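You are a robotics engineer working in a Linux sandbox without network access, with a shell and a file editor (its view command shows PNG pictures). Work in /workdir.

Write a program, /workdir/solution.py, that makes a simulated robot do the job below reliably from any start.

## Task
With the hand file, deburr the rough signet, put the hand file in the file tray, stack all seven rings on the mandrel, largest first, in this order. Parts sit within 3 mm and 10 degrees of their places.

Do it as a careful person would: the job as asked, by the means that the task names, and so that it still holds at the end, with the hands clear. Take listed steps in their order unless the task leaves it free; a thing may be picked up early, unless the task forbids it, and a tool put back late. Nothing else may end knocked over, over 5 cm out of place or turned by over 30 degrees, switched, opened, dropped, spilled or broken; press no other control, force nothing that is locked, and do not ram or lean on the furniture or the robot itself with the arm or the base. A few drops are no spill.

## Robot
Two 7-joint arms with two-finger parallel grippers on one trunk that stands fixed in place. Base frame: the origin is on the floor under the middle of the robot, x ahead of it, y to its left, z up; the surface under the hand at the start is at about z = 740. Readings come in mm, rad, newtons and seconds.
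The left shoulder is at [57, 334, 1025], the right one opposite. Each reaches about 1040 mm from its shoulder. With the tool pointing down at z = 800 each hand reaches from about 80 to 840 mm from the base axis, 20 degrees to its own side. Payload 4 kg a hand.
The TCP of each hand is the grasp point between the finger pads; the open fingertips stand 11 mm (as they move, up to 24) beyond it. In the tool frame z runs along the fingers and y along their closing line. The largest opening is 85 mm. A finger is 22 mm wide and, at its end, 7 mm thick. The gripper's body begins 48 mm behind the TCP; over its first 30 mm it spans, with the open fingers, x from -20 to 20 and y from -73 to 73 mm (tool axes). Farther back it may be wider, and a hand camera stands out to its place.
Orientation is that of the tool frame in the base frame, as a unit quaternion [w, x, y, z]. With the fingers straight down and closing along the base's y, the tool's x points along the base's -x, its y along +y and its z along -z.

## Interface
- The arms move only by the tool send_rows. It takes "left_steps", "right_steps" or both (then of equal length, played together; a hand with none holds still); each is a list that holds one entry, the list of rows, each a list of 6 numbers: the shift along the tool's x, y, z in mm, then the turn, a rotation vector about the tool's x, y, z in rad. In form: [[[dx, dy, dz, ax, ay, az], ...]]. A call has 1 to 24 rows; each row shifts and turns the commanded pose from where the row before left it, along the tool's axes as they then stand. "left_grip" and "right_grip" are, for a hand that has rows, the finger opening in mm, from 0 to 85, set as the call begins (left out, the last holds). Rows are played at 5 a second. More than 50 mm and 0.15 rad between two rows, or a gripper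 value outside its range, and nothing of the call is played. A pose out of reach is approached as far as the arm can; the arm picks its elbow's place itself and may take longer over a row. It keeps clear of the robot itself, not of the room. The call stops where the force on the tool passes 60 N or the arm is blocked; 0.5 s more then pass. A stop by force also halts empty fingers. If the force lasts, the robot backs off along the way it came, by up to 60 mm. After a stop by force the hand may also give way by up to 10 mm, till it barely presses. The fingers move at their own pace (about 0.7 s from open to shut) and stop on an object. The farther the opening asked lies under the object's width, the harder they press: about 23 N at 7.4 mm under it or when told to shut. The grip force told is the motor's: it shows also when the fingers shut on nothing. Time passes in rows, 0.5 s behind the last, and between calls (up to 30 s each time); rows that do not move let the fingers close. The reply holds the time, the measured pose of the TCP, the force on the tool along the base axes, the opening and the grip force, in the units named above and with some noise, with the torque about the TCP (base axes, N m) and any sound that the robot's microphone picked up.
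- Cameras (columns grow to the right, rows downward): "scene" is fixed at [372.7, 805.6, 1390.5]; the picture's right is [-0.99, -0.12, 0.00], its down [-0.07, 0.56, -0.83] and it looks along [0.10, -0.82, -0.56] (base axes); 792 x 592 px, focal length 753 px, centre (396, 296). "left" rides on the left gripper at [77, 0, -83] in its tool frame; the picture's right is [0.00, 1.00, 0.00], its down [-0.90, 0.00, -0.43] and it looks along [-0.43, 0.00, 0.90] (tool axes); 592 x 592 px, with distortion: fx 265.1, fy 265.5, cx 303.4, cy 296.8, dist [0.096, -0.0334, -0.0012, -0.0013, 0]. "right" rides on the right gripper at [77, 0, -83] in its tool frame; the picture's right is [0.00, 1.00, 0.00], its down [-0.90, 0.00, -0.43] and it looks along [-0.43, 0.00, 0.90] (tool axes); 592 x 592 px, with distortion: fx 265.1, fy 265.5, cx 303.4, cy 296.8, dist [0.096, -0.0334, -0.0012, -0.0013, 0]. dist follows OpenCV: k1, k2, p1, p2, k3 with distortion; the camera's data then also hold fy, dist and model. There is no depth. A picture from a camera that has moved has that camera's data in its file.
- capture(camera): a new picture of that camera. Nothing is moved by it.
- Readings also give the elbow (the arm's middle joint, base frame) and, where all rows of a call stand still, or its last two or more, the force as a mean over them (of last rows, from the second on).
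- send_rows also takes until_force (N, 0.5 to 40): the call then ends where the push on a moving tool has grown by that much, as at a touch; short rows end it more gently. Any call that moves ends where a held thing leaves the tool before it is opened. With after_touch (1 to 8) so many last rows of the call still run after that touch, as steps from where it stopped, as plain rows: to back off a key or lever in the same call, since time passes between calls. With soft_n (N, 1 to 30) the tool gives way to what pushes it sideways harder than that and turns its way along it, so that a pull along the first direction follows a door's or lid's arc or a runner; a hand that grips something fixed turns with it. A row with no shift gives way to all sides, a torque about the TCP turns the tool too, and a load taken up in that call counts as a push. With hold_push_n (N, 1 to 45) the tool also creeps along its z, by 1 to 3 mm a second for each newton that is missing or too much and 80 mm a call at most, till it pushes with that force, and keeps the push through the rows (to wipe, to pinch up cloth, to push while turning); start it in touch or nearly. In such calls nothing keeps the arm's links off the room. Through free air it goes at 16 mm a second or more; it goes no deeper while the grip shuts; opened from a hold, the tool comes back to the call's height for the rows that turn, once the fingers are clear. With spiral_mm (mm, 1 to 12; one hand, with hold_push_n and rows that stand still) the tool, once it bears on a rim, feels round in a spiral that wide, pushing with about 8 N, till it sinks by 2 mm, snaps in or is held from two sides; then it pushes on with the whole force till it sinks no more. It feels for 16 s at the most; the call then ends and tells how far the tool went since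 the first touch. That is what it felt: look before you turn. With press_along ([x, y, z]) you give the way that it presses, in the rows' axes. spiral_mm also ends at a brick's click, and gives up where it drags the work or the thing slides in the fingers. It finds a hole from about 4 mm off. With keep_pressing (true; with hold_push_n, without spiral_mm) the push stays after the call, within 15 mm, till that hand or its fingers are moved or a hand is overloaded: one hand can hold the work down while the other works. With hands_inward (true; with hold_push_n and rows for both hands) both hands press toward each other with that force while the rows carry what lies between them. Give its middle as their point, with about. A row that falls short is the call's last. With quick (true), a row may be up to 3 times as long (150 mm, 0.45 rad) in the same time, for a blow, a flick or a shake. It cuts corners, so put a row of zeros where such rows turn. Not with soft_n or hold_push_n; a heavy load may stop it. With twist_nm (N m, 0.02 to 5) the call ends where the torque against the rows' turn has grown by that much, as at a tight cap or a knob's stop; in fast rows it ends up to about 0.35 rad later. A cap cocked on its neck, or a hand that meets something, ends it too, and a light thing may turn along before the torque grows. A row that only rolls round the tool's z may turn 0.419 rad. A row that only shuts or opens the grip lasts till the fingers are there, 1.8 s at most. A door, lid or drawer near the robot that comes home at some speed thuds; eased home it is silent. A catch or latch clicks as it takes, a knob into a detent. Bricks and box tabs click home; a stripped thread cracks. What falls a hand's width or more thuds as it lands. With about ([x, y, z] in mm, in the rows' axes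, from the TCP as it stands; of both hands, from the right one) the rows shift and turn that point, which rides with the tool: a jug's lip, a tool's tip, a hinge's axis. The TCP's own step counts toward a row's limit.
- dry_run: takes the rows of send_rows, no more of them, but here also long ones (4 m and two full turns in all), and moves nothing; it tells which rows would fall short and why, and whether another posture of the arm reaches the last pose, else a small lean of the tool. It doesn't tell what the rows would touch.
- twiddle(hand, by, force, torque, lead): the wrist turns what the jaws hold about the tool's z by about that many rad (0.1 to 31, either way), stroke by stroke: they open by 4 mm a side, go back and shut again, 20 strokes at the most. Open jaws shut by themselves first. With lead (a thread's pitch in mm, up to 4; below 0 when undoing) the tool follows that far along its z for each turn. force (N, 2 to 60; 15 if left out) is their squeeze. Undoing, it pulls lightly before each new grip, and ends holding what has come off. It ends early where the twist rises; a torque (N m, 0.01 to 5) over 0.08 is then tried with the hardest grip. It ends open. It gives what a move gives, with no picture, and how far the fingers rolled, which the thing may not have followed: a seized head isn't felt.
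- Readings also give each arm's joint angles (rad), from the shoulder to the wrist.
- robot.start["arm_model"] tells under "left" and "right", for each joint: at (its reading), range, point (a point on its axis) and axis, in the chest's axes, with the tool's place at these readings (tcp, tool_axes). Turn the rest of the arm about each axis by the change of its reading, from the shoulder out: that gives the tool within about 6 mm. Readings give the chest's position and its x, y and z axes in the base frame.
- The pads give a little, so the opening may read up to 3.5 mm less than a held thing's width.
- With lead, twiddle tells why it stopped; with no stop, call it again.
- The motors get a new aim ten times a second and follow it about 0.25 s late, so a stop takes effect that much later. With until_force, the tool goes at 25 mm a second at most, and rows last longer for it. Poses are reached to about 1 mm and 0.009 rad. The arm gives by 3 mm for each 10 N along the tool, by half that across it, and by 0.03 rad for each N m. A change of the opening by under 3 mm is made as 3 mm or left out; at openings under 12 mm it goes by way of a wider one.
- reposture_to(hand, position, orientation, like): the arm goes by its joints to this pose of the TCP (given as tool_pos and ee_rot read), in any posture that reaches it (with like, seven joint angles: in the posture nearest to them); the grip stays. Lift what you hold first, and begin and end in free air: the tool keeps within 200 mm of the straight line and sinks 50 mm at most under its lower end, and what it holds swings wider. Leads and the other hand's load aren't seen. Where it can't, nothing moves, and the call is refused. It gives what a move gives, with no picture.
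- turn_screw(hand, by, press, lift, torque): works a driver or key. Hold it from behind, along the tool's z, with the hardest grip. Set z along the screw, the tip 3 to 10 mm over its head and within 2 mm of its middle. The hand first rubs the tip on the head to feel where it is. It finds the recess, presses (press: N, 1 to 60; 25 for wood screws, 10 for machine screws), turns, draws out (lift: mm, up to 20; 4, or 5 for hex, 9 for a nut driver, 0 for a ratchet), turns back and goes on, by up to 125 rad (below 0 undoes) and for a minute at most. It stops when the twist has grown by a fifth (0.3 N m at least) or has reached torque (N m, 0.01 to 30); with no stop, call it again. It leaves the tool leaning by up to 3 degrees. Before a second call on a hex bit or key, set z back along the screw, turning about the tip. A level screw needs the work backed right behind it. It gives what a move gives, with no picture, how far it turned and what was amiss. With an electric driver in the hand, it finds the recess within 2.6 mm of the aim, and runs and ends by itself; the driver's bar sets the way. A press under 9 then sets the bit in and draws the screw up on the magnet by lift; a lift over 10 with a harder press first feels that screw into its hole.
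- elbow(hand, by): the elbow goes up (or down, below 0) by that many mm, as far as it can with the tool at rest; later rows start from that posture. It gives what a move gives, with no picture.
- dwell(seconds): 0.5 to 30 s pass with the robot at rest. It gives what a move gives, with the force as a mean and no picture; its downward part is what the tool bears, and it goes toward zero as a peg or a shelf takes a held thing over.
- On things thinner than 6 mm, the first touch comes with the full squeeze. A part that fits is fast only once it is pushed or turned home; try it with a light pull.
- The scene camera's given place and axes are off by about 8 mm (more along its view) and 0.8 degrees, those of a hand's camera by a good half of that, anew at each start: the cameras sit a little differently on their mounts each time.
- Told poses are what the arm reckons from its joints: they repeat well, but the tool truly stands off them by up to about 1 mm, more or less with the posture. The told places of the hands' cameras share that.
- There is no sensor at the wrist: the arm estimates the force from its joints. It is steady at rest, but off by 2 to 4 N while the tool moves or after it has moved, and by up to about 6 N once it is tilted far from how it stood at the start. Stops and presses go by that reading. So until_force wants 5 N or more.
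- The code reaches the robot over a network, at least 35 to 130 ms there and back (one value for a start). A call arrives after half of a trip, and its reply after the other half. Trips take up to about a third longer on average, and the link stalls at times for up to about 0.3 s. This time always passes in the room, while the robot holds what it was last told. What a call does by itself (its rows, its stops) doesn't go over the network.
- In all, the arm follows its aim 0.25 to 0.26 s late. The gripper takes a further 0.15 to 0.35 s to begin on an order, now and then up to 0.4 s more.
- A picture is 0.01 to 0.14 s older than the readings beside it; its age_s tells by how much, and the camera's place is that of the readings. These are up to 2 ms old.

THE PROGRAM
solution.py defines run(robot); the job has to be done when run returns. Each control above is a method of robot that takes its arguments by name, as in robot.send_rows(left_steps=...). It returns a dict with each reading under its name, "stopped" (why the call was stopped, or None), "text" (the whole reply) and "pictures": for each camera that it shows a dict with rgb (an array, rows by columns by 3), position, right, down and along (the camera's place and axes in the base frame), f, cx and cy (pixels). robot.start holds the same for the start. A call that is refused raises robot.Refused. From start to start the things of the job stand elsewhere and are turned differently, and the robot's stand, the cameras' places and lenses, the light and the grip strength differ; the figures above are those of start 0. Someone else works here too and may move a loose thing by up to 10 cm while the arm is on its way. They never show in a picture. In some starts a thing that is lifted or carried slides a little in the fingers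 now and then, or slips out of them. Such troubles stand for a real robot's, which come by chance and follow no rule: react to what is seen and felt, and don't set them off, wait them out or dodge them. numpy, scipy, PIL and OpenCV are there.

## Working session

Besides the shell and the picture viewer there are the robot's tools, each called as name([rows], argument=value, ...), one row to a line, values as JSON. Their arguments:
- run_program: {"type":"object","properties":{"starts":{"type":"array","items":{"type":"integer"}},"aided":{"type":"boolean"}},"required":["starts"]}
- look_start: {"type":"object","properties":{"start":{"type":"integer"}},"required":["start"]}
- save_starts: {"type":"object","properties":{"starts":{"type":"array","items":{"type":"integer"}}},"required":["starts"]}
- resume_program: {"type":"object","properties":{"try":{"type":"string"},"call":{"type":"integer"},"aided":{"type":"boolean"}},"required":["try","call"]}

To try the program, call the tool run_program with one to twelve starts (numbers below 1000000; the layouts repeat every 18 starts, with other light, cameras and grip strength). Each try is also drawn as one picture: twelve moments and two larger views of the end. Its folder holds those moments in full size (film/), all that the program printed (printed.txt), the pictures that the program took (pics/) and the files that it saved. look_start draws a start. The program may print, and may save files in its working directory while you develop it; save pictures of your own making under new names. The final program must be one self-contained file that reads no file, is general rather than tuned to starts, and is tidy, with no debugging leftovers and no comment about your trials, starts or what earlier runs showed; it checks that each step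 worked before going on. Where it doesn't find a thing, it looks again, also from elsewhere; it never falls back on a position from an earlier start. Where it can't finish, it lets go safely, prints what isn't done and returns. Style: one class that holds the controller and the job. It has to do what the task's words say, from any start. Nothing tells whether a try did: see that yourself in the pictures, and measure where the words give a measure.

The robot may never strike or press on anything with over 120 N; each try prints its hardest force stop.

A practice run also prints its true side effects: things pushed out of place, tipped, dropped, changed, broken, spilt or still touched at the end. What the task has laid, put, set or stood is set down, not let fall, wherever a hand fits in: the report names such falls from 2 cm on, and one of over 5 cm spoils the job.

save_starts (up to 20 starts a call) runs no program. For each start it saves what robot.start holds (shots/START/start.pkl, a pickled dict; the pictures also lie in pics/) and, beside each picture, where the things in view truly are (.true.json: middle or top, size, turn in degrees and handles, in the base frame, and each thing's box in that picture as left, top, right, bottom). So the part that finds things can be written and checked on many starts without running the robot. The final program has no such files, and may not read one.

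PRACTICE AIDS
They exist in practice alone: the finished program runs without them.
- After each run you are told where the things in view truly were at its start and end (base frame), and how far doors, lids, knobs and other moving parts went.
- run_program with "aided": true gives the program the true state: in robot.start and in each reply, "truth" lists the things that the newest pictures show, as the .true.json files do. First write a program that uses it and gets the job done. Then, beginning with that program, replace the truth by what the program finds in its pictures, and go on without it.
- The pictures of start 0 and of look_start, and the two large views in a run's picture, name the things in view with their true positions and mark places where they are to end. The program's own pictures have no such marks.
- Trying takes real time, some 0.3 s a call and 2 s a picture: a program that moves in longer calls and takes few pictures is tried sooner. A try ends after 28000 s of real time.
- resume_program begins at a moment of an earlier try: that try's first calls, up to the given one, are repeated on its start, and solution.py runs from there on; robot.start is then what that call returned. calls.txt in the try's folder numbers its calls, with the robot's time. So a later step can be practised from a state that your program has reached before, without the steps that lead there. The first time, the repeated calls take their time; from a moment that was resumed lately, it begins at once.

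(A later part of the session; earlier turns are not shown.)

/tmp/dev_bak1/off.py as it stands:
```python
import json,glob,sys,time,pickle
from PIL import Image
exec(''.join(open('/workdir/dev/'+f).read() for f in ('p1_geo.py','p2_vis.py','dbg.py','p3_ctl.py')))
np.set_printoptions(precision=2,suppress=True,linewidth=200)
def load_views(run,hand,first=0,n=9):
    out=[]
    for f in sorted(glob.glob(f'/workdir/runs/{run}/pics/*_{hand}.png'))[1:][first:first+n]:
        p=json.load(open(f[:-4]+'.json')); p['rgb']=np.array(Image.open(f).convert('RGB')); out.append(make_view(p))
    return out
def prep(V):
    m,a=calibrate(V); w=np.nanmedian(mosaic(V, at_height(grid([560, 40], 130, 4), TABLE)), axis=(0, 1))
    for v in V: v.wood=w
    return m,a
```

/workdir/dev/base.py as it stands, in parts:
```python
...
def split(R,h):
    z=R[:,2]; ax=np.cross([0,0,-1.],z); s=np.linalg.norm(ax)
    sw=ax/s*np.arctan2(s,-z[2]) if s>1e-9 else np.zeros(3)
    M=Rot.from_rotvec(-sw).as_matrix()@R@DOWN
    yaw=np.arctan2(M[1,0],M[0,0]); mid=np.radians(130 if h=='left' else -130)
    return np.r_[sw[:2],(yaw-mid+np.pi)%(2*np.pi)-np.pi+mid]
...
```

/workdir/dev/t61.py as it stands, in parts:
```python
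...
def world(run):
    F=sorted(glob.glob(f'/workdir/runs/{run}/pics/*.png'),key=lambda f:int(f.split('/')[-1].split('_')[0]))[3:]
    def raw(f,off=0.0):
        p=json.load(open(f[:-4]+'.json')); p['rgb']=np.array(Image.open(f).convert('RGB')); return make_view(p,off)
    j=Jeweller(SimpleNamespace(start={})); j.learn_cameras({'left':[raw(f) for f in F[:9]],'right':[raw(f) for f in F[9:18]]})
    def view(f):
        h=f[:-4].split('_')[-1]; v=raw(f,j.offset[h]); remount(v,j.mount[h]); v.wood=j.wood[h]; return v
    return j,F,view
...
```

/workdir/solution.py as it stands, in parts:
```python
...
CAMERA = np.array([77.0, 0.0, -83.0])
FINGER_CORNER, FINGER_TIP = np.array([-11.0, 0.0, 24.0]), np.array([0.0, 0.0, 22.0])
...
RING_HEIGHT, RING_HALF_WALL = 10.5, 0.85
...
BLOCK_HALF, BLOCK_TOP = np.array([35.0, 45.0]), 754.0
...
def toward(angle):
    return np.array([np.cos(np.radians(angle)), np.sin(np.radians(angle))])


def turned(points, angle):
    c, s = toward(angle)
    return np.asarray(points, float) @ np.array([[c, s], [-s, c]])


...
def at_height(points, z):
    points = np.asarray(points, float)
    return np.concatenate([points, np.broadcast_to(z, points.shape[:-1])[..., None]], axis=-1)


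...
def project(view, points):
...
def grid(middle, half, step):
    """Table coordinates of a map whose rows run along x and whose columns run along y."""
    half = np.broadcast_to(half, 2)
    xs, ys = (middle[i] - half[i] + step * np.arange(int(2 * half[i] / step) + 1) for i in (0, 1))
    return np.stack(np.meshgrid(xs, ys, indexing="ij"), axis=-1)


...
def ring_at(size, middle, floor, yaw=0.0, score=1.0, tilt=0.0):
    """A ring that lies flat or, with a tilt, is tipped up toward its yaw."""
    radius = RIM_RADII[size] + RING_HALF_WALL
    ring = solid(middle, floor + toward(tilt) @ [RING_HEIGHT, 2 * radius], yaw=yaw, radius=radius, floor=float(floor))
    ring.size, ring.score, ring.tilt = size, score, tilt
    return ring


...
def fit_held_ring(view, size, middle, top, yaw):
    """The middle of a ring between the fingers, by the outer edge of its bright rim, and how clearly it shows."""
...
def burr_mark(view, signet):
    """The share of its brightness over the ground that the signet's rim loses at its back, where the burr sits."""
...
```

run_program(starts=[311,312,313,314,315,316,317,318,319,320])

```text
start 311: the program ran to its end; ended at 444 s after 256 calls; force stops 0; side effects: none; picture: runs/048_start311/film.png
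truly, at the start (base frame, mm): hand file middle [521.0, -273.0, 748.0], turned -87.0 degrees; rough signet middle [687.0, 119.0, 745.0], turned 86.0 degrees; file tray top [380.0, -110.0, 744.0], turned -90.0 degrees; filigree ring middle [526.0, -14.0, 745.0], turned 77.0 degrees; filigree ring middle [587.0, -260.0, 745.0], turned -116.0 degrees; filigree ring middle [650.0, -4.0, 745.0], turned -120.0 degrees; plain band middle [591.0, 31.0, 745.0], turned -33.0 degrees; filigree ring middle [659.0, -62.0, 745.0], turned 114.0 degrees; filigree ring middle [635.0, 106.0, 745.0], turned -49.0 degrees; brooch case middle [470.0, 215.0, 754.0], turned -84.0 degrees; file tray middle [380.0, -110.0, 747.0], turned -90.0 degrees; tin middle [570.0, 215.0, 752.0], turned -90.0 degrees; casket lid middle [525.0, -475.0, 756.0], turned -2.0 degrees; teal box lid flap middle [510.0, 289.0, 741.0], turned to 0.0 degrees (shut 90.0, open 0.0)
truly, at the end (base frame, mm): hand file middle [380.0, -110.0, 752.0], turned -90.0 degrees; rough signet middle [585.0, -91.0, 796.0], turned -88.0 degrees; file tray top [380.0, -110.0, 744.0], turned -90.0 degrees; filigree ring middle [585.0, -90.0, 767.0], turned 95.0 degrees; filigree ring middle [585.0, -90.0, 782.0], turned -101.0 degrees; filigree ring middle [585.0, -90.0, 810.0], turned -126.0 degrees; plain band middle [585.0, -90.0, 824.0], turned -38.0 degrees; filigree ring middle [585.0, -90.0, 838.0], turned 108.0 degrees; filigree ring middle [585.0, -90.0, 852.0], turned -54.0 degrees; casket lid middle [525.0, -475.0, 756.0], turned -2.0 degrees; velvet liner middle [520.0, -588.0, 754.0], turned 1.0 degrees; teal box lid flap middle [510.0, 289.0, 741.0], turned to 0.0 degrees (shut 90.0, open 0.0); brooch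 case middle [470.0, 215.0, 754.0], turned -84.0 degrees; tin middle [570.0, 215.0, 752.0], turned -90.0 degrees; silver casket middle [513.0, -740.0, 772.0], turned -90.0 degrees
truly, parts that move: teal box lid flap turns from 90 (shut) to 0 (open) degrees: 0 at the start, 0 to 0 on the way, 0 at the end; teal box right back ear turns from 90 (shut) to 0 (open) degrees: 0 at the start, 0 to 0 on the way, 0 at the end; teal box right lid wing turns from 90 (shut) to 0 (open) degrees: 0 at the start, 0 to 0 on the way, 0 at the end; teal box back wall turns from 90 (shut) to 0 (open) degrees: -0 at the start, -0 to -0 on the way, -0 at the end; teal box lid turns from 90 (shut) to 0 (open) degrees: 0 at the start, 0 to 0 on the way, 0 at the end; teal box right side turns from 90 (shut) to 0 (open) degrees: 0 at the start, 0 to 0 on the way, 0 at the end; teal box left lid wing turns from 90 (shut) to 0 (open) degrees: 0 at the start, 0 to 0 on the way, 0 at the end; teal box left back ear turns from 90 (shut) to 0 (open) degrees: 0 at the start, 0 to 0 on the way, 0 at the end
The job is done.

start 312: the program ran to its end; ended at 544 s after 343 calls; force stops 0; side effects: none; picture: runs/048_start312/film.png
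truly, at the start (base frame, mm): hand file middle [655.0, -219.0, 748.0], turned -64.0 degrees; rough signet middle [675.0, 25.0, 745.0], turned -88.0 degrees; file tray top [398.0, 3.0, 744.0], turned -124.0 degrees; filigree ring middle [661.0, -54.0, 745.0], turned 47.0 degrees; filigree ring middle [364.0, 216.0, 745.0], turned -76.0 degrees; filigree ring middle [729.0, 88.0, 745.0], turned 162.0 degrees; plain band middle [596.0, 197.0, 745.0], turned -155.0 degrees; filigree ring middle [574.0, 77.0, 745.0], turned 159.0 degrees; filigree ring middle [568.0, -125.0, 745.0], turned 154.0 degrees; brooch case middle [470.0, 265.0, 754.0], turned -84.0 degrees; casket lid middle [525.0, -425.0, 756.0], turned -2.0 degrees; tin middle [570.0, 265.0, 752.0], turned -90.0 degrees; file tray middle [398.0, 3.0, 747.0], turned -124.0 degrees; teal box lid flap middle [510.0, 339.0, 741.0], turned to 0.0 degrees (shut 90.0, open 0.0); velvet liner middle [520.0, -538.0, 754.0], turned 1.0 degrees; teal box right lid wing middle [391.0, 437.0, 741.0], turned to 0.0 degrees (shut 90.0, open 0.0)
truly, at the end (base frame, mm): hand file middle [400.0, 2.0, 752.0], turned 56.0 degrees; rough signet middle [585.0, -41.0, 796.0], turned -91.0 degrees; file tray top [398.0, 3.0, 744.0], turned -124.0 degrees; filigree ring middle [585.0, -40.0, 782.0], turned -104.0 degrees; filigree ring middle [585.0, -40.0, 810.0], turned 135.0 degrees; plain band middle [585.0, -40.0, 824.0], turned -172.0 degrees; filigree ring middle [585.0, -40.0, 838.0], turned 155.0 degrees; filigree ring middle [585.0, -40.0, 852.0], turned 159.0 degrees; teal box right lid wing middle [391.0, 437.0, 741.0], turned to 0.0 degrees (shut 90.0, open 0.0); teal box lid middle [510.0, 440.0, 741.0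], turned to 0.0 degrees (shut 90.0, open 0.0); casket lid middle [525.0, -425.0, 756.0], turned -2.0 degrees; velvet liner middle [520.0, -538.0, 754.0], turned 1.0 degrees; teal box lid flap middle [510.0, 339.0, 741.0], turned to 0.0 degrees (shut 90.0, open 0.0); brooch case middle [470.0, 265.0, 754.0], turned -84.0 degrees; silver casket middle [513.0, -690.0, 772.0], turned -90.0 degrees; teal box left lid wing middle [630.0, 437.0, 741.0], turned to 0.0 degrees (shut 90.0, open 0.0)
truly, parts that move: teal box lid flap turns from 90 (shut) to 0 (open) degrees: 0 at the start, 0 to 0 on the way, 0 at the end; teal box right lid wing turns from 90 (shut) to 0 (open) degrees: 0 at the start, 0 to 0 on the way, 0 at the end; teal box right back ear turns from 90 (shut) to 0 (open) degrees: 0 at the start, 0 to 0 on the way, 0 at the end; teal box lid turns from 90 (shut) to 0 (open) degrees: 0 at the start, 0 to 0 on the way, 0 at the end; teal box back wall turns from 90 (shut) to 0 (open) degrees: -0 at the start, -0 to -0 on the way, -0 at the end; teal box left lid wing turns from 90 (shut) to 0 (open) degrees: 0 at the start, 0 to 0 on the way, 0 at the end
The job is done.

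start 313: the program ran to its end; ended at 449 s after 270 calls; force stops 0; side effects: none; picture: runs/048_start313/film.png
truly, at the start (base frame, mm): hand file middle [567.0, -85.0, 748.0], turned -179.0 degrees; rough signet middle [496.0, -134.0, 745.0], turned 66.0 degrees; file tray top [380.0, -10.0, 744.0], turned -90.0 degrees; filigree ring middle [468.0, 124.0, 745.0], turned -32.0 degrees; filigree ring middle [495.0, 234.0, 745.0], turned 132.0 degrees; filigree ring middle [644.0, 116.0, 745.0], turned 65.0 degrees; plain band middle [541.0, -28.0, 745.0], turned -91.0 degrees; filigree ring middle [425.0, 184.0, 745.0], turned 79.0 degrees; filigree ring middle [596.0, 163.0, 745.0], turned -90.0 degrees; file tray middle [380.0, -10.0, 747.0], turned -90.0 degrees; casket lid middle [525.0, -375.0, 756.0], turned -2.0 degrees; brooch case middle [470.0, 315.0, 754.0], turned -84.0 degrees; tin middle [570.0, 315.0, 752.0], turned -90.0 degrees
truly, at the end (base frame, mm): hand file middle [381.0, -9.0, 752.0], turned -90.0 degrees; rough signet middle [585.0, 9.0, 796.0], turned -88.0 degrees; file tray top [380.0, -10.0, 744.0], turned -90.0 degrees; filigree ring middle [585.0, 10.0, 767.0], turned -51.0 degrees; filigree ring middle [585.0, 10.0, 782.0], turned 128.0 degrees; filigree ring middle [585.0, 10.0, 810.0], turned 53.0 degrees; plain band middle [585.0, 10.0, 824.0], turned -25.0 degrees; filigree ring middle [585.0, 10.0, 838.0], turned 57.0 degrees; filigree ring middle [585.0, 10.0, 852.0], turned -105.0 degrees; velvet liner middle [520.0, -488.0, 754.0], turned 1.0 degrees; casket lid middle [525.0, -375.0, 756.0], turned -2.0 degrees; silver casket middle [513.0, -640.0, 772.0], turned -90.0 degrees
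truly, parts that move: teal box right lid wing turns from 90 (shut) to 0 (open) degrees: 0 at the start, 0 to 0 on the way, 0 at the end; teal box lid turns from 90 (shut) to 0 (open) degrees: 0 at the start, 0 to 0 on the way, 0 at the end; teal box lid flap turns from 90 (shut) to 0 (open) degrees: 0 at the start, 0 to 0 on the way, 0 at the end; teal box right back ear turns from 90 (shut) to 0 (open) degrees: 0 at the start, 0 to 0 on the way, 0 at the end; teal box left lid wing turns from 90 (shut) to 0 (open) degrees: 0 at the start, 0 to 0 on the way, 0 at the end
The job is done.

start 314: the program ran to its end; ended at 583 s after 367 calls; force stops 0; side effects: none; picture: runs/048_start314/film.png
truly, at the start (base frame, mm): hand file middle [641.0, -298.0, 748.0], turned -139.0 degrees; rough signet middle [659.0, 27.0, 745.0], turned 14.0 degrees; file tray top [430.0, -160.0, 744.0], turned -90.0 degrees; filigree ring middle [709.0, -61.0, 745.0], turned -26.0 degrees; filigree ring middle [655.0, -33.0, 745.0], turned 36.0 degrees; filigree ring middle [709.0, -113.0, 745.0], turned -81.0 degrees; plain band middle [703.0, 53.0, 745.0], turned 68.0 degrees; filigree ring middle [428.0, 20.0, 745.0], turned 95.0 degrees; filigree ring middle [625.0, 68.0, 745.0], turned 67.0 degrees; file tray middle [430.0, -160.0, 747.0], turned -90.0 degrees; brooch case middle [520.0, 165.0, 754.0], turned -84.0 degrees; tin middle [620.0, 165.0, 752.0], turned -90.0 degrees; teal box lid flap middle [560.0, 239.0, 741.0], turned to 0.0 degrees (shut 90.0, open 0.0); teal box right lid wing middle [441.0, 337.0, 741.0], turned to 0.0 degrees (shut 90.0, open 0.0); teal box lid middle [560.0, 340.0, 741.0], turned to 0.0 degrees (shut 90.0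, open 0.0); casket lid middle [575.0, -525.0, 756.0], turned -2.0 degrees
truly, at the end (base frame, mm): hand file middle [430.0, -160.0, 752.0], turned -90.0 degrees; rough signet middle [635.0, -141.0, 796.0], turned -91.0 degrees; file tray top [430.0, -160.0, 744.0], turned -90.0 degrees; filigree ring middle [635.0, -140.0, 767.0], turned -27.0 degrees; filigree ring middle [635.0, -140.0, 782.0], turned 45.0 degrees; filigree ring middle [635.0, -140.0, 810.0], turned -82.0 degrees; plain band middle [635.0, -140.0, 824.0], turned 80.0 degrees; filigree ring middle [635.0, -140.0, 838.0], turned 56.0 degrees; filigree ring middle [635.0, -140.0, 852.0], turned 59.0 degrees; casket lid middle [575.0, -525.0, 756.0], turned -2.0 degrees; teal box lid middle [560.0, 340.0, 741.0], turned to 0.0 degrees (shut 90.0, open 0.0); velvet liner middle [570.0, -638.0, 754.0], turned 1.0 degrees; teal box lid flap middle [560.0, 239.0, 741.0], turned to 0.0 degrees (shut 90.0, open 0.0); file tray middle [430.0, -160.0, 747.0], turned -90.0 degrees
truly, parts that move: teal box lid flap turns from 90 (shut) to 0 (open) degrees: 0 at the start, 0 to 0 on the way, 0 at the end; teal box right lid wing turns from 90 (shut) to 0 (open) degrees: 0 at the start, 0 to 0 on the way, 0 at the end; teal box lid turns from 90 (shut) to 0 (open) degrees: 0 at the start, 0 to 0 on the way, 0 at the end; teal box right back ear turns from 90 (shut) to 0 (open) degrees: 0 at the start, 0 to 0 on the way, 0 at the end; teal box right side turns from 90 (shut) to 0 (open) degrees: 0 at the start, 0 to 0 on the way, 0 at the end; teal box back wall turns from 90 (shut) to 0 (open) degrees: -0 at the start, -0 to -0 on the way, -0 at the end; teal box left lid wing turns from 90 (shut)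 to 0 (open) degrees: 0 at the start, 0 to 0 on the way, 0 at the end; teal box left back ear turns from 90 (shut) to 0 (open) degrees: 0 at the start, 0 to 0 on the way, 0 at the end
Setback: the left hand's load no longer sits in the fingers as it did.
The job is done.

start 315: the program ran to its end; ended at 537 s after 331 calls; force stops 0; side effects: none; picture: runs/048_start315/film.png
truly, at the start (base frame, mm): hand file middle [636.0, -61.0, 748.0], turned 149.0 degrees; rough signet middle [597.0, 234.0, 745.0], turned 140.0 degrees; file tray top [480.0, 40.0, 744.0], turned -90.0 degrees; filigree ring middle [544.0, 239.0, 745.0], turned -82.0 degrees; filigree ring middle [732.0, 119.0, 745.0], turned 87.0 degrees; filigree ring middle [754.0, 164.0, 745.0], turned -37.0 degrees; plain band middle [737.0, 262.0, 745.0], turned -143.0 degrees; filigree ring middle [557.0, 159.0, 745.0], turned 25.0 degrees; filigree ring middle [651.0, 259.0, 745.0], turned -122.0 degrees; brooch case middle [570.0, 365.0, 754.0], turned -84.0 degrees; teal box right lid wing middle [491.0, 537.0, 741.0], turned to 0.0 degrees (shut 90.0, open 0.0); teal box lid flap middle [610.0, 439.0, 741.0], turned to 0.0 degrees (shut 90.0, open 0.0); file tray middle [480.0, 40.0, 747.0], turned -90.0 degrees; tin middle [670.0, 365.0, 752.0], turned -90.0 degrees; teal box lid middle [610.0, 540.0, 741.0], turned to 0.0 degrees (shut 90.0, open 0.0)
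truly, at the end (base frame, mm): hand file middle [480.0, 41.0, 752.0], turned -90.0 degrees; rough signet middle [685.0, 60.0, 796.0], turned -90.0 degrees; file tray top [480.0, 40.0, 744.0], turned -90.0 degrees; filigree ring middle [685.0, 59.0, 767.0], turned -72.0 degrees; filigree ring middle [685.0, 60.0, 782.0], turned 74.0 degrees; filigree ring middle [685.0, 60.0, 810.0], turned -58.0 degrees; plain band middle [685.0, 60.0, 824.0], turned -163.0 degrees; filigree ring middle [685.0, 60.0, 838.0], turned 38.0 degrees; filigree ring middle [685.0, 60.0, 852.0], turned -133.0 degrees; velvet liner middle [620.0, -438.0, 754.0], turned 1.0 degrees; teal box lid flap middle [610.0, 439.0, 741.0], turned to 0.0 degrees (shut 90.0, open 0.0); silver casket middle [613.0, -590.0, 772.0], turned -90.0 degrees; teal box lid middle [610.0, 540.0, 741.0], turned to 0.0 degrees (shut 90.0, open 0.0); casket lid middle [625.0, -325.0, 756.0], turned -2.0 degrees; tin middle [670.0, 365.0, 752.0], turned -90.0 degrees
truly, parts that move: teal box right lid wing turns from 90 (shut) to 0 (open) degrees: 0 at the start, 0 to 0 on the way, 0 at the end; teal box lid flap turns from 90 (shut) to 0 (open) degrees: 0 at the start, 0 to 0 on the way, 0 at the end; teal box lid turns from 90 (shut) to 0 (open) degrees: 0 at the start, 0 to 0 on the way, 0 at the end; teal box right back ear turns from 90 (shut) to 0 (open) degrees: 0 at the start, 0 to 0 on the way, 0 at the end; teal box left lid wing turns from 90 (shut) to 0 (open) degrees: 0 at the start, 0 to 0 on the way, 0 at the end
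The job is done.

start 316: the program ran to its end; ended at 451 s after 280 calls; force stops 0; side effects: none; picture: runs/048_start316/film.png
truly, at the start (base frame, mm): hand file middle [656.0, -158.0, 748.0], turned -3.0 degrees; rough signet middle [517.0, -126.0, 745.0], turned -150.0 degrees; file tray top [430.0, -60.0, 744.0], turned -90.0 degrees; filigree ring middle [723.0, -93.0, 745.0], turned 71.0 degrees; filigree ring middle [544.0, 160.0, 745.0], turned -159.0 degrees; filigree ring middle [510.0, 108.0, 745.0], turned 139.0 degrees; plain band middle [474.0, 172.0, 745.0], turned -96.0 degrees; filigree ring middle [721.0, -5.0, 745.0], turned 40.0 degrees; filigree ring middle [623.0, 88.0, 745.0], turned -64.0 degrees; file tray middle [430.0, -60.0, 747.0], turned -90.0 degrees; brooch case middle [520.0, 265.0, 754.0], turned -84.0 degrees; tin middle [620.0, 265.0, 752.0], turned -90.0 degrees; teal box lid flap middle [560.0, 339.0, 741.0], turned to 0.0 degrees (shut 90.0, open 0.0)
truly, at the end (base frame, mm): hand file middle [430.0, -61.0, 752.0], turned 90.0 degrees; rough signet middle [635.0, -40.0, 796.0], turned -91.0 degrees; file tray top [430.0, -60.0, 744.0], turned -90.0 degrees; filigree ring middle [635.0, -40.0, 767.0], turned 97.0 degrees; filigree ring middle [635.0, -40.0, 782.0], turned -162.0 degrees; filigree ring middle [635.0, -40.0, 810.0], turned 124.0 degrees; plain band middle [635.0, -40.0, 824.0], turned -110.0 degrees; filigree ring middle [635.0, -40.0, 838.0], turned 26.0 degrees; filigree ring middle [635.0, -40.0, 852.0], turned -69.0 degrees; casket lid middle [575.0, -425.0, 756.0], turned -2.0 degrees; velvet liner middle [570.0, -538.0, 754.0], turned 1.0 degrees; teal box lid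 flap middle [560.0, 339.0, 741.0], turned to 0.0 degrees (shut 90.0, open 0.0); brooch case middle [520.0, 265.0, 754.0], turned -84.0 degrees; silver casket middle [563.0, -690.0, 772.0], turned -90.0 degrees; tin middle [620.0, 265.0, 752.0], turned -90.0 degrees
truly, parts that move: teal box lid flap turns from 90 (shut) to 0 (open) degrees: 0 at the start, 0 to 0 on the way, 0 at the end; teal box right lid wing turns from 90 (shut) to 0 (open) degrees: 0 at the start, 0 to 0 on the way, 0 at the end; teal box right back ear turns from 90 (shut) to 0 (open) degrees: 0 at the start, 0 to 0 on the way, 0 at the end; teal box lid turns from 90 (shut) to 0 (open) degrees: 0 at the start, 0 to 0 on the way, 0 at the end; teal box back wall turns from 90 (shut) to 0 (open) degrees: -0 at the start, -0 to -0 on the way, -0 at the end; teal box right side turns from 90 (shut) to 0 (open) degrees: 0 at the start, 0 to 0 on the way, 0 at the end; teal box left lid wing turns from 90 (shut) to 0 (open) degrees: 0 at the start, 0 to 0 on the way, 0 at the end
The job is done.

start 317: the program ran to its end; ended at 565 s after 352 calls; force stops 0; side effects: none; picture: runs/048_start317/film.png
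truly, at the start (base frame, mm): hand file middle [710.0, -285.0, 748.0], turned -64.0 degrees; rough signet middle [652.0, -56.0, 745.0], turned -73.0 degrees; file tray top [430.0, -160.0, 744.0], turned -90.0 degrees; filigree ring middle [534.0, 0.0, 745.0], turned 143.0 degrees; filigree ring middle [731.0, -96.0, 745.0], turned -110.0 degrees; filigree ring middle [622.0, -205.0, 745.0], turned 146.0 degrees; plain band middle [743.0, -6.0, 745.0], turned 25.0 degrees; filigree ring middle [733.0, 92.0, 745.0], turned -149.0 degrees; filigree ring middle [588.0, -263.0, 745.0], turned 109.0 degrees; file tray middle [430.0, -160.0, 747.0], turned -90.0 degrees; casket lid middle [575.0, -525.0, 756.0], turned -2.0 degrees; brooch case middle [520.0, 165.0, 754.0], turned -84.0 degrees; velvet liner middle [570.0, -638.0, 754.0], turned 1.0 degrees
truly, at the end (base frame, mm): hand file middle [431.0, -160.0, 752.0], turned 90.0 degrees; rough signet middle [635.0, -140.0, 796.0], turned -90.0 degrees; file tray top [430.0, -160.0, 744.0], turned -90.0 degrees; filigree ring middle [635.0, -140.0, 767.0], turned 119.0 degrees; filigree ring middle [635.0, -140.0, 782.0], turned -126.0 degrees; filigree ring middle [635.0, -140.0, 810.0], turned 136.0 degrees; plain band middle [635.0, -140.0, 824.0], turned 34.0 degrees; filigree ring middle [635.0, -140.0, 838.0], turned -159.0 degrees; filigree ring middle [635.0, -140.0, 852.0], turned 109.0 degrees; casket lid middle [575.0, -525.0, 756.0], turned -2.0 degrees; velvet liner middle [570.0, -638.0, 754.0], turned 1.0 degrees; teal box lid flap middle [560.0, 239.0, 741.0], turned to 0.0 degrees (shut 90.0, open 0.0); file tray middle [430.0, -160.0, 747.0], turned -90.0 degrees
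truly, parts that move: teal box right back ear turns from 90 (shut) to 0 (open) degrees: 0 at the start, 0 to 0 on the way, 0 at the end; teal box right side turns from 90 (shut) to 0 (open) degrees: 0 at the start, 0 to 0 on the way, 0 at the end; teal box right lid wing turns from 90 (shut) to 0 (open) degrees: 0 at the start, 0 to 0 on the way, 0 at the end; teal box back wall turns from 90 (shut) to 0 (open) degrees: -0 at the start, -0 to -0 on the way, -0 at the end; teal box lid turns from 90 (shut) to 0 (open) degrees: 0 at the start, 0 to 0 on the way, 0 at the end; teal box lid flap turns from 90 (shut) to 0 (open) degrees: 0 at the start, 0 to 0 on the way, 0 at the end; teal box left lid wing turns from 90 (shut) to 0 (open) degrees: 0 at the start, 0 to 0 on the way, 0 at the end; teal box left back ear turns from 90 (shut) to 0 (open) degrees: 0 at the start, 0 to 0 on the way, 0 at the end
Setback: a ring is no longer as it was seen.
The job is done.

start 318: the program ran to its end; ended at 506 s after 305 calls; force stops 0; side effects: none; picture: runs/048_start318/film.png
truly, at the start (base frame, mm): hand file middle [634.0, -178.0, 748.0], turned -16.0 degrees; rough signet middle [531.0, 115.0, 745.0], turned -36.0 degrees; file tray top [384.0, -21.0, 744.0], turned -72.0 degrees; filigree ring middle [533.0, -74.0, 745.0], turned -14.0 degrees; filigree ring middle [625.0, 72.0, 745.0], turned 169.0 degrees; filigree ring middle [615.0, -101.0, 745.0], turned 37.0 degrees; plain band middle [481.0, -201.0, 745.0], turned -11.0 degrees; filigree ring middle [386.0, 140.0, 745.0], turned 150.0 degrees; filigree ring middle [587.0, 160.0, 745.0], turned 59.0 degrees; brooch case middle [470.0, 265.0, 754.0], turned -84.0 degrees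; casket lid middle [525.0, -425.0, 756.0], turned -2.0 degrees; tin middle [570.0, 265.0, 752.0], turned -90.0 degrees; file tray middle [384.0, -21.0, 747.0], turned -72.0 degrees; teal box lid flap middle [510.0, 339.0, 741.0], turned to 0.0 degrees (shut 90.0, open 0.0); velvet liner middle [520.0, -538.0, 754.0], turned 1.0 degrees
truly, at the end (base frame, mm): hand file middle [384.0, -20.0, 752.0], turned 109.0 degrees; rough signet middle [585.0, -40.0, 796.0], turned -89.0 degrees; file tray top [384.0, -21.0, 744.0], turned -72.0 degrees; filigree ring middle [585.0, -40.0, 767.0], turned -78.0 degrees; filigree ring middle [585.0, -40.0, 782.0], turned 160.0 degrees; filigree ring middle [585.0, -40.0, 810.0], turned 31.0 degrees; plain band middle [585.0, -40.0, 824.0], turned 3.0 degrees; filigree ring middle [585.0, -40.0, 838.0], turned 132.0 degrees; filigree ring middle [585.0, -40.0, 852.0], turned 54.0 degrees; teal box right lid wing middle [391.0, 437.0, 741.0], turned to 0.0 degrees (shut 90.0, open 0.0); teal box right back ear middle [380.0, 549.0, 741.0], turned to 0.0 degrees (shut 90.0, open 0.0); teal box lid middle [510.0, 440.0, 741.0], turned to 0.0 degrees (shut 90.0, open 0.0); casket lid middle [525.0, -425.0, 756.0], turned -2.0 degrees; velvet liner middle [520.0, -538.0, 754.0], turned 1.0 degrees; teal box back wall middle [510.0, 546.0, 741.0], turned to -0.0 degrees (shut 90.0, open 0.0); teal box lid flap middle [510.0, 339.0, 741.0], turned to 0.0 degrees (shut 90.0, open 0.0)
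truly, parts that move: teal box lid flap turns from 90 (shut) to 0 (open) degrees: 0 at the start, 0 to 0 on the way, 0 at the end; teal box right lid wing turns from 90 (shut) to 0 (open) degrees: 0 at the start, 0 to 0 on the way, 0 at the end; teal box right back ear turns from 90 (shut) to 0 (open) degrees: 0 at the start, 0 to 0 on the way, 0 at the end; teal box lid turns from 90 (shut) to 0 (open) degrees: 0 at the start, 0 to 0 on the way, 0 at the end; teal box back wall turns from 90 (shut) to 0 (open) degrees: -0 at the start, -0 to -0 on the way, -0 at the end; teal box left lid wing turns from 90 (shut) to 0 (open) degrees: 0 at the start, 0 to 0 on the way, 0 at the end; teal box right side turns from 90 (shut) to 0 (open) degrees: 0 at the start, 0 to 0 on the way, 0 at the end
The job is done.

start 319: the program ran to its end; ended at 493 s after 293 calls; force stops 0; side effects: none; picture: runs/048_start319/film.png
truly, at the start (base frame, mm): hand file middle [643.0, -175.0, 748.0], turned -178.0 degrees; rough signet middle [687.0, 41.0, 745.0], turned 166.0 degrees; file tray top [430.0, -110.0, 744.0], turned -90.0 degrees; filigree ring middle [567.0, -236.0, 745.0], turned 106.0 degrees; filigree ring middle [515.0, 119.0, 745.0], turned 115.0 degrees; filigree ring middle [593.0, 42.0, 745.0], turned -88.0 degrees; plain band middle [737.0, -102.0, 745.0], turned 121.0 degrees; filigree ring middle [633.0, -23.0, 745.0], turned 35.0 degrees; filigree ring middle [526.0, 66.0, 745.0], turned 62.0 degrees; brooch case middle [520.0, 215.0, 754.0], turned -84.0 degrees; file tray middle [430.0, -110.0, 747.0], turned -90.0 degrees; tin middle [620.0, 215.0, 752.0], turned -90.0 degrees; teal box lid flap middle [560.0, 289.0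, 741.0], turned to 0.0 degrees (shut 90.0, open 0.0); teal box right lid wing middle [441.0, 387.0, 741.0], turned to 0.0 degrees (shut 90.0, open 0.0)
truly, at the end (base frame, mm): hand file middle [430.0, -109.0, 752.0], turned -90.0 degrees; rough signet middle [635.0, -90.0, 796.0], turned -92.0 degrees; file tray top [430.0, -110.0, 744.0], turned -90.0 degrees; filigree ring middle [635.0, -90.0, 767.0], turned 107.0 degrees; filigree ring middle [635.0, -90.0, 782.0], turned 85.0 degrees; filigree ring middle [635.0, -90.0, 810.0], turned -97.0 degrees; plain band middle [635.0, -90.0, 824.0], turned 119.0 degrees; filigree ring middle [635.0, -90.0, 838.0], turned 44.0 degrees; filigree ring middle [635.0, -90.0, 852.0], turned 41.0 degrees; teal box right back ear middle [429.0, 499.0, 741.0], turned to 0.0 degrees (shut 90.0, open 0.0); teal box right lid wing middle [441.0, 387.0, 741.0], turned to 0.0 degrees (shut 90.0, open 0.0); teal box right side middle [429.0, 607.0, 741.0], turned to 0.0 degrees (shut 90.0, open 0.0); teal box back wall middle [560.0, 496.0, 741.0], turned to -0.0 degrees (shut 90.0, open 0.0); casket lid middle [575.0, -475.0, 756.0], turned -2.0 degrees; teal box lid middle [560.0, 390.0, 741.0], turned to 0.0 degrees (shut 90.0, open 0.0); velvet liner middle [570.0, -588.0, 754.0], turned 1.0 degrees
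truly, parts that move: teal box lid flap turns from 90 (shut) to 0 (open) degrees: 0 at the start, 0 to 0 on the way, 0 at the end; teal box right lid wing turns from 90 (shut) to 0 (open) degrees: 0 at the start, 0 to 0 on the way, 0 at the end; teal box right back ear turns from 90 (shut) to 0 (open) degrees: 0 at the start, 0 to 0 on the way, 0 at the end; teal box right side turns from 90 (shut) to 0 (open) degrees: 0 at the start, 0 to 0 on the way, 0 at the end; teal box back wall turns from 90 (shut) to 0 (open) degrees: -0 at the start, -0 to -0 on the way, -0 at the end; teal box lid turns from 90 (shut) to 0 (open) degrees: 0 at the start, 0 to 0 on the way, 0 at the end; teal box left lid wing turns from 90 (shut) to 0 (open) degrees: 0 at the start, 0 to 0 on the way, 0 at the end; teal box left back ear turns from 90 (shut) to 0 (open) degrees: 0 at the start, 0 to 0 on the way, 0 at the end
The job is done.

start 320: the program ran to its end; ended at 461 s after 271 calls; force stops 0; side effects: none; picture: runs/048_start320/film.png
truly, at the start (base frame, mm): hand file middle [544.0, -238.0, 748.0], turned -50.0 degrees; rough signet middle [659.0, 3.0, 745.0], turned 45.0 degrees; file tray top [380.0, -110.0, 744.0], turned -90.0 degrees; filigree ring middle [422.0, 51.0, 745.0], turned 169.0 degrees; filigree ring middle [511.0, -19.0, 745.0], turned 145.0 degrees; filigree ring middle [347.0, 116.0, 745.0], turned 137.0 degrees; plain band middle [666.0, 105.0, 745.0], turned -68.0 degrees; filigree ring middle [602.0, 5.0, 745.0], turned 29.0 degrees; filigree ring middle [692.0, -118.0, 745.0], turned 136.0 degrees; brooch case middle [470.0, 215.0, 754.0], turned -84.0 degrees; tin middle [570.0, 215.0, 752.0], turned -90.0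 degrees; teal box lid flap middle [510.0, 289.0, 741.0], turned to 0.0 degrees (shut 90.0, open 0.0); casket lid middle [525.0, -475.0, 756.0], turned -2.0 degrees; file tray middle [380.0, -110.0, 747.0], turned -90.0 degrees
truly, at the end (base frame, mm): hand file middle [380.0, -112.0, 752.0], turned 90.0 degrees; rough signet middle [585.0, -91.0, 796.0], turned -90.0 degrees; file tray top [380.0, -110.0, 744.0], turned -90.0 degrees; filigree ring middle [585.0, -90.0, 767.0], turned 153.0 degrees; filigree ring middle [585.0, -90.0, 782.0], turned 158.0 degrees; filigree ring middle [585.0, -90.0, 810.0], turned 101.0 degrees; plain band middle [585.0, -90.0, 824.0], turned -82.0 degrees; filigree ring middle [585.0, -90.0, 838.0], turned 25.0 degrees; filigree ring middle [585.0, -90.0, 852.0], turned 152.0 degrees; teal box right lid wing middle [391.0, 387.0, 741.0], turned to 0.0 degrees (shut 90.0, open 0.0); casket lid middle [525.0, -475.0, 756.0], turned -2.0 degrees; teal box lid middle [510.0, 390.0, 741.0], turned to 0.0 degrees (shut 90.0, open 0.0); velvet liner middle [520.0, -588.0, 754.0], turned 1.0 degrees; teal box lid flap middle [510.0, 289.0, 741.0], turned to 0.0 degrees (shut 90.0, open 0.0); brooch case middle [470.0, 215.0, 754.0], turned -84.0 degrees; teal box left lid wing middle [629.0, 387.0, 741.0], turned to 0.0 degrees (shut 90.0, open 0.0)
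truly, parts that move: teal box lid flap turns from 90 (shut) to 0 (open) degrees: 0 at the start, 0 to 0 on the way, 0 at the end; teal box right back ear turns from 90 (shut) to 0 (open) degrees: 0 at the start, 0 to 0 on the way, 0 at the end; teal box right lid wing turns from 90 (shut) to 0 (open) degrees: 0 at the start, 0 to 0 on the way, 0 at the end; teal box back wall turns from 90 (shut) to 0 (open) degrees: -0 at the start, -0 to -0 on the way, -0 at the end; teal box lid turns from 90 (shut) to 0 (open) degrees: 0 at the start, 0 to 0 on the way, 0 at the end; teal box right side turns from 90 (shut) to 0 (open) degrees: 0 at the start, 0 to 0 on the way, 0 at the end; teal box left lid wing turns from 90 (shut) to 0 (open) degrees: 0 at the start, 0 to 0 on the way, 0 at the end; teal box left back ear turns from 90 (shut) to 0 (open) degrees: 0 at the start, 0 to 0 on the way, 0 at the end
The job is done.
```

```bash
cd /workdir && cmp solution.py dev/final_v3.py && echo same && cat > dev/endcheck2.py <<'E'
__name__='lib'
exec(open('/workdir/dev/t61.py').read())
M={311:(585,-90),312:(585,-40),313:(585,10),314:(635,-140),315:(685,60),316:(635,-40),317:(635,-140),318:(585,-40),319:(635,-90),320:(585,-90)}
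R=np.array([[0,1,0],[-0.90,0,-0.43],[-0.43,0,0.90]]).T; u,_,vt=np.linalg.svd(R); R=u@vt
rows=[]
for n,m in M.items():
    j,F,view=world(f'048_start{n}'); ims=[]; marks=[]
    for f in F:
        if 'left' not in f: continue
        v=view(f); T=v.told_axes@R.T; tcp=v.told_place-T@CAMERA
        if tcp[2]>790 or abs(np.degrees(np.arccos(-T[2,2]))-55)>5: continue
        yaw=np.degrees(np.arctan2(T[1,2],T[0,2]))+180; g=(tcp+T@FINGER_CORNER)[:2]-3.5*toward(yaw)
        mid,sc=fit_held_ring(v,2,g,BLOCK_TOP+RING_HEIGHT,yaw); s=ring_at(2,mid,BLOCK_TOP,yaw)
        uv=project(v,at_height(mid+turned(grid([-10.5,0],[4,8],0.1),yaw),s.top)).astype(np.float32)
        im=cv2.remap(v.rgb,uv[...,0],uv[...,1],cv2.INTER_CUBIC)[:80,::-1][:,:160].copy(); cv2.putText(im,f'{n} {f.split("/")[-1][:3]}',(2,76),0,0.42,(0,255,0),1); ims.append(im); marks.append(round(float(burr_mark(v,s)),2))
    print(n,marks); rows.append(np.hstack(ims[:5]+[np.zeros((80,160,3),np.uint8)]*(5-len(ims[:5]))))
    if n==312:
        v=view(F[-1]); c=project(v,np.array([*m,790.0])).astype(int); crop=v.rgb[max(c[1]-60,0):c[1]+60,max(c[0]-60,0):c[0]+60]; stack=cv2.resize(crop,(400,400),interpolation=cv2.INTER_CUBIC)
Image.fromarray(np.hstack([np.vstack(rows),np.vstack([stack,np.zeros_like(stack)])])).save('pics/burr048.png')
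E
python dev/endcheck2.py && python dev/setb.py 048_start314 048_start317
```

```text
same
311 [0.56, 0.01, -0.03]
312 [0.79, -0.02, -0.05]
313 [0.88, 0.01, 0.02]
314 [1.02, -0.03, 0.01, 0.01]
315 [1.08, -0.0, -0.02]
316 [0.62, -0.13, -0.1]
317 [0.69, -0.02, -0.01]
318 [0.68, -0.04, -0.07]
319 [0.96, -0.19, -0.21]
320 [0.51, -0.06, -0.02]
048_start314 [(0, ['4', '7.2']), (22, ['108', '177.5'])]
048_start317 [(0, ['5', '23.9']), (28, ['196', '326.7'])]
```

View /workdir/pics/burr048.png

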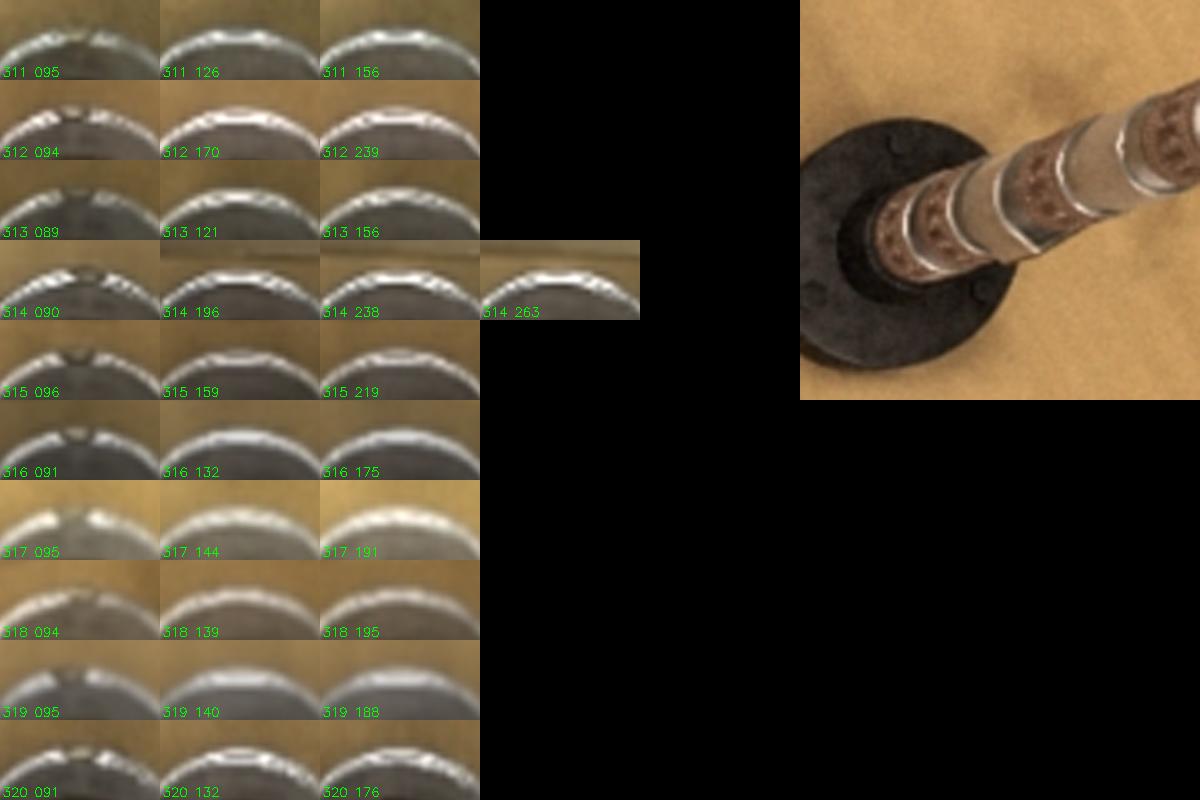

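View /workdir/pics/setb1.png

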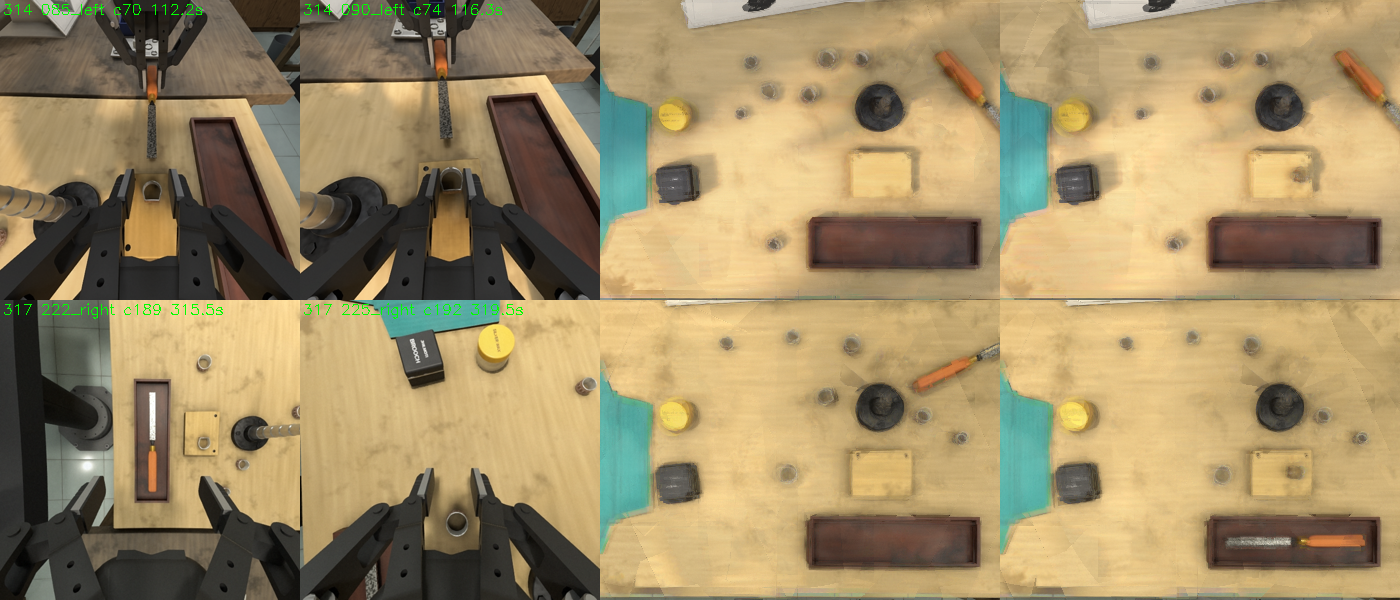

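```bash
cd /workdir && cmp solution.py dev/final_v3.py && echo identical && python -c "import ast;t=ast.parse(open('solution.py').read());print([ (type(n).__name__, n.name) for n in t.body if isinstance(n,(ast.ClassDef,ast.FunctionDef))])" && wc -l solution.py && grep -nE "open\(|truth|pickle|imwrite|imread|np\.load|np\.save" solution.py
```

```text
identical
[('ClassDef', 'Setback'), ('FunctionDef', 'toward'), ('FunctionDef', 'turned'), ('FunctionDef', 'wrapped'), ('FunctionDef', 'at_height'), ('FunctionDef', 'tool_axes'), ('FunctionDef', 'pose_with'), ('FunctionDef', 'grasp_pose'), ('FunctionDef', 'in_tool'), ('FunctionDef', 'carried_along'), ('FunctionDef', 'shifted'), ('FunctionDef', 'solid'), ('FunctionDef', 'footprint_distance'), ('FunctionDef', 'hand_places'), ('FunctionDef', 'seat_height'), ('FunctionDef', 'ring_width'), ('FunctionDef', 'lying_file'), ('FunctionDef', 'file_places'), ('FunctionDef', 'circle_outline'), ('FunctionDef', 'box_outline'), ('FunctionDef', 'file_outline'), ('FunctionDef', 'rim_outline'), ('FunctionDef', 'make_view'), ('FunctionDef', 'remount'), ('FunctionDef', 'project'), ('FunctionDef', 'on_plane'), ('FunctionDef', 'grid'), ('FunctionDef', 'tones'), ('FunctionDef', 'mosaic'), ('FunctionDef', 'lightness'), ('FunctionDef', 'redness'), ('FunctionDef', 'greyness'), ('FunctionDef', 'blurred'), ('FunctionDef', 'blobs'), ('FunctionDef', 'grain_map'), ('FunctionDef', 'grain_matches'), ('FunctionDef', 'calibrate'), ('FunctionDef', 'outline_map'), ('FunctionDef', 'fit_edges'), ('FunctionDef', 'darkness'), ('FunctionDef', 'dimness'), ('FunctionDef', 'peaks'), ('FunctionDef', 'find_mandrel'), ('FunctionDef', 'find_block'), ('FunctionDef', 'find_tray'), ('FunctionDef', 'file_tone'), ('FunctionDef', 'fit_file'), ('FunctionDef', 'blade_yaw'), ('FunctionDef',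 'find_file'), ('FunctionDef', 'find_card'), ('FunctionDef', 'find_others'), ('FunctionDef', 'ring_at'), ('FunctionDef', 'rim_image'), ('FunctionDef', 'ridge'), ('FunctionDef', 'fit_rims'), ('FunctionDef', 'ring_candidates'), ('FunctionDef', 'oddness'), ('FunctionDef', 'novelty'), ('FunctionDef', 'mean_of_seen'), ('FunctionDef', 'ring_silhouette'), ('FunctionDef', 'fit_tipped_ring'), ('FunctionDef', 'find_tipped_ring'), ('FunctionDef', 'fit_held_ring'), ('FunctionDef', 'file_creep'), ('FunctionDef', 'burr_mark'), ('ClassDef', 'Jeweller'), ('FunctionDef', 'run')]
1589 solution.py
```

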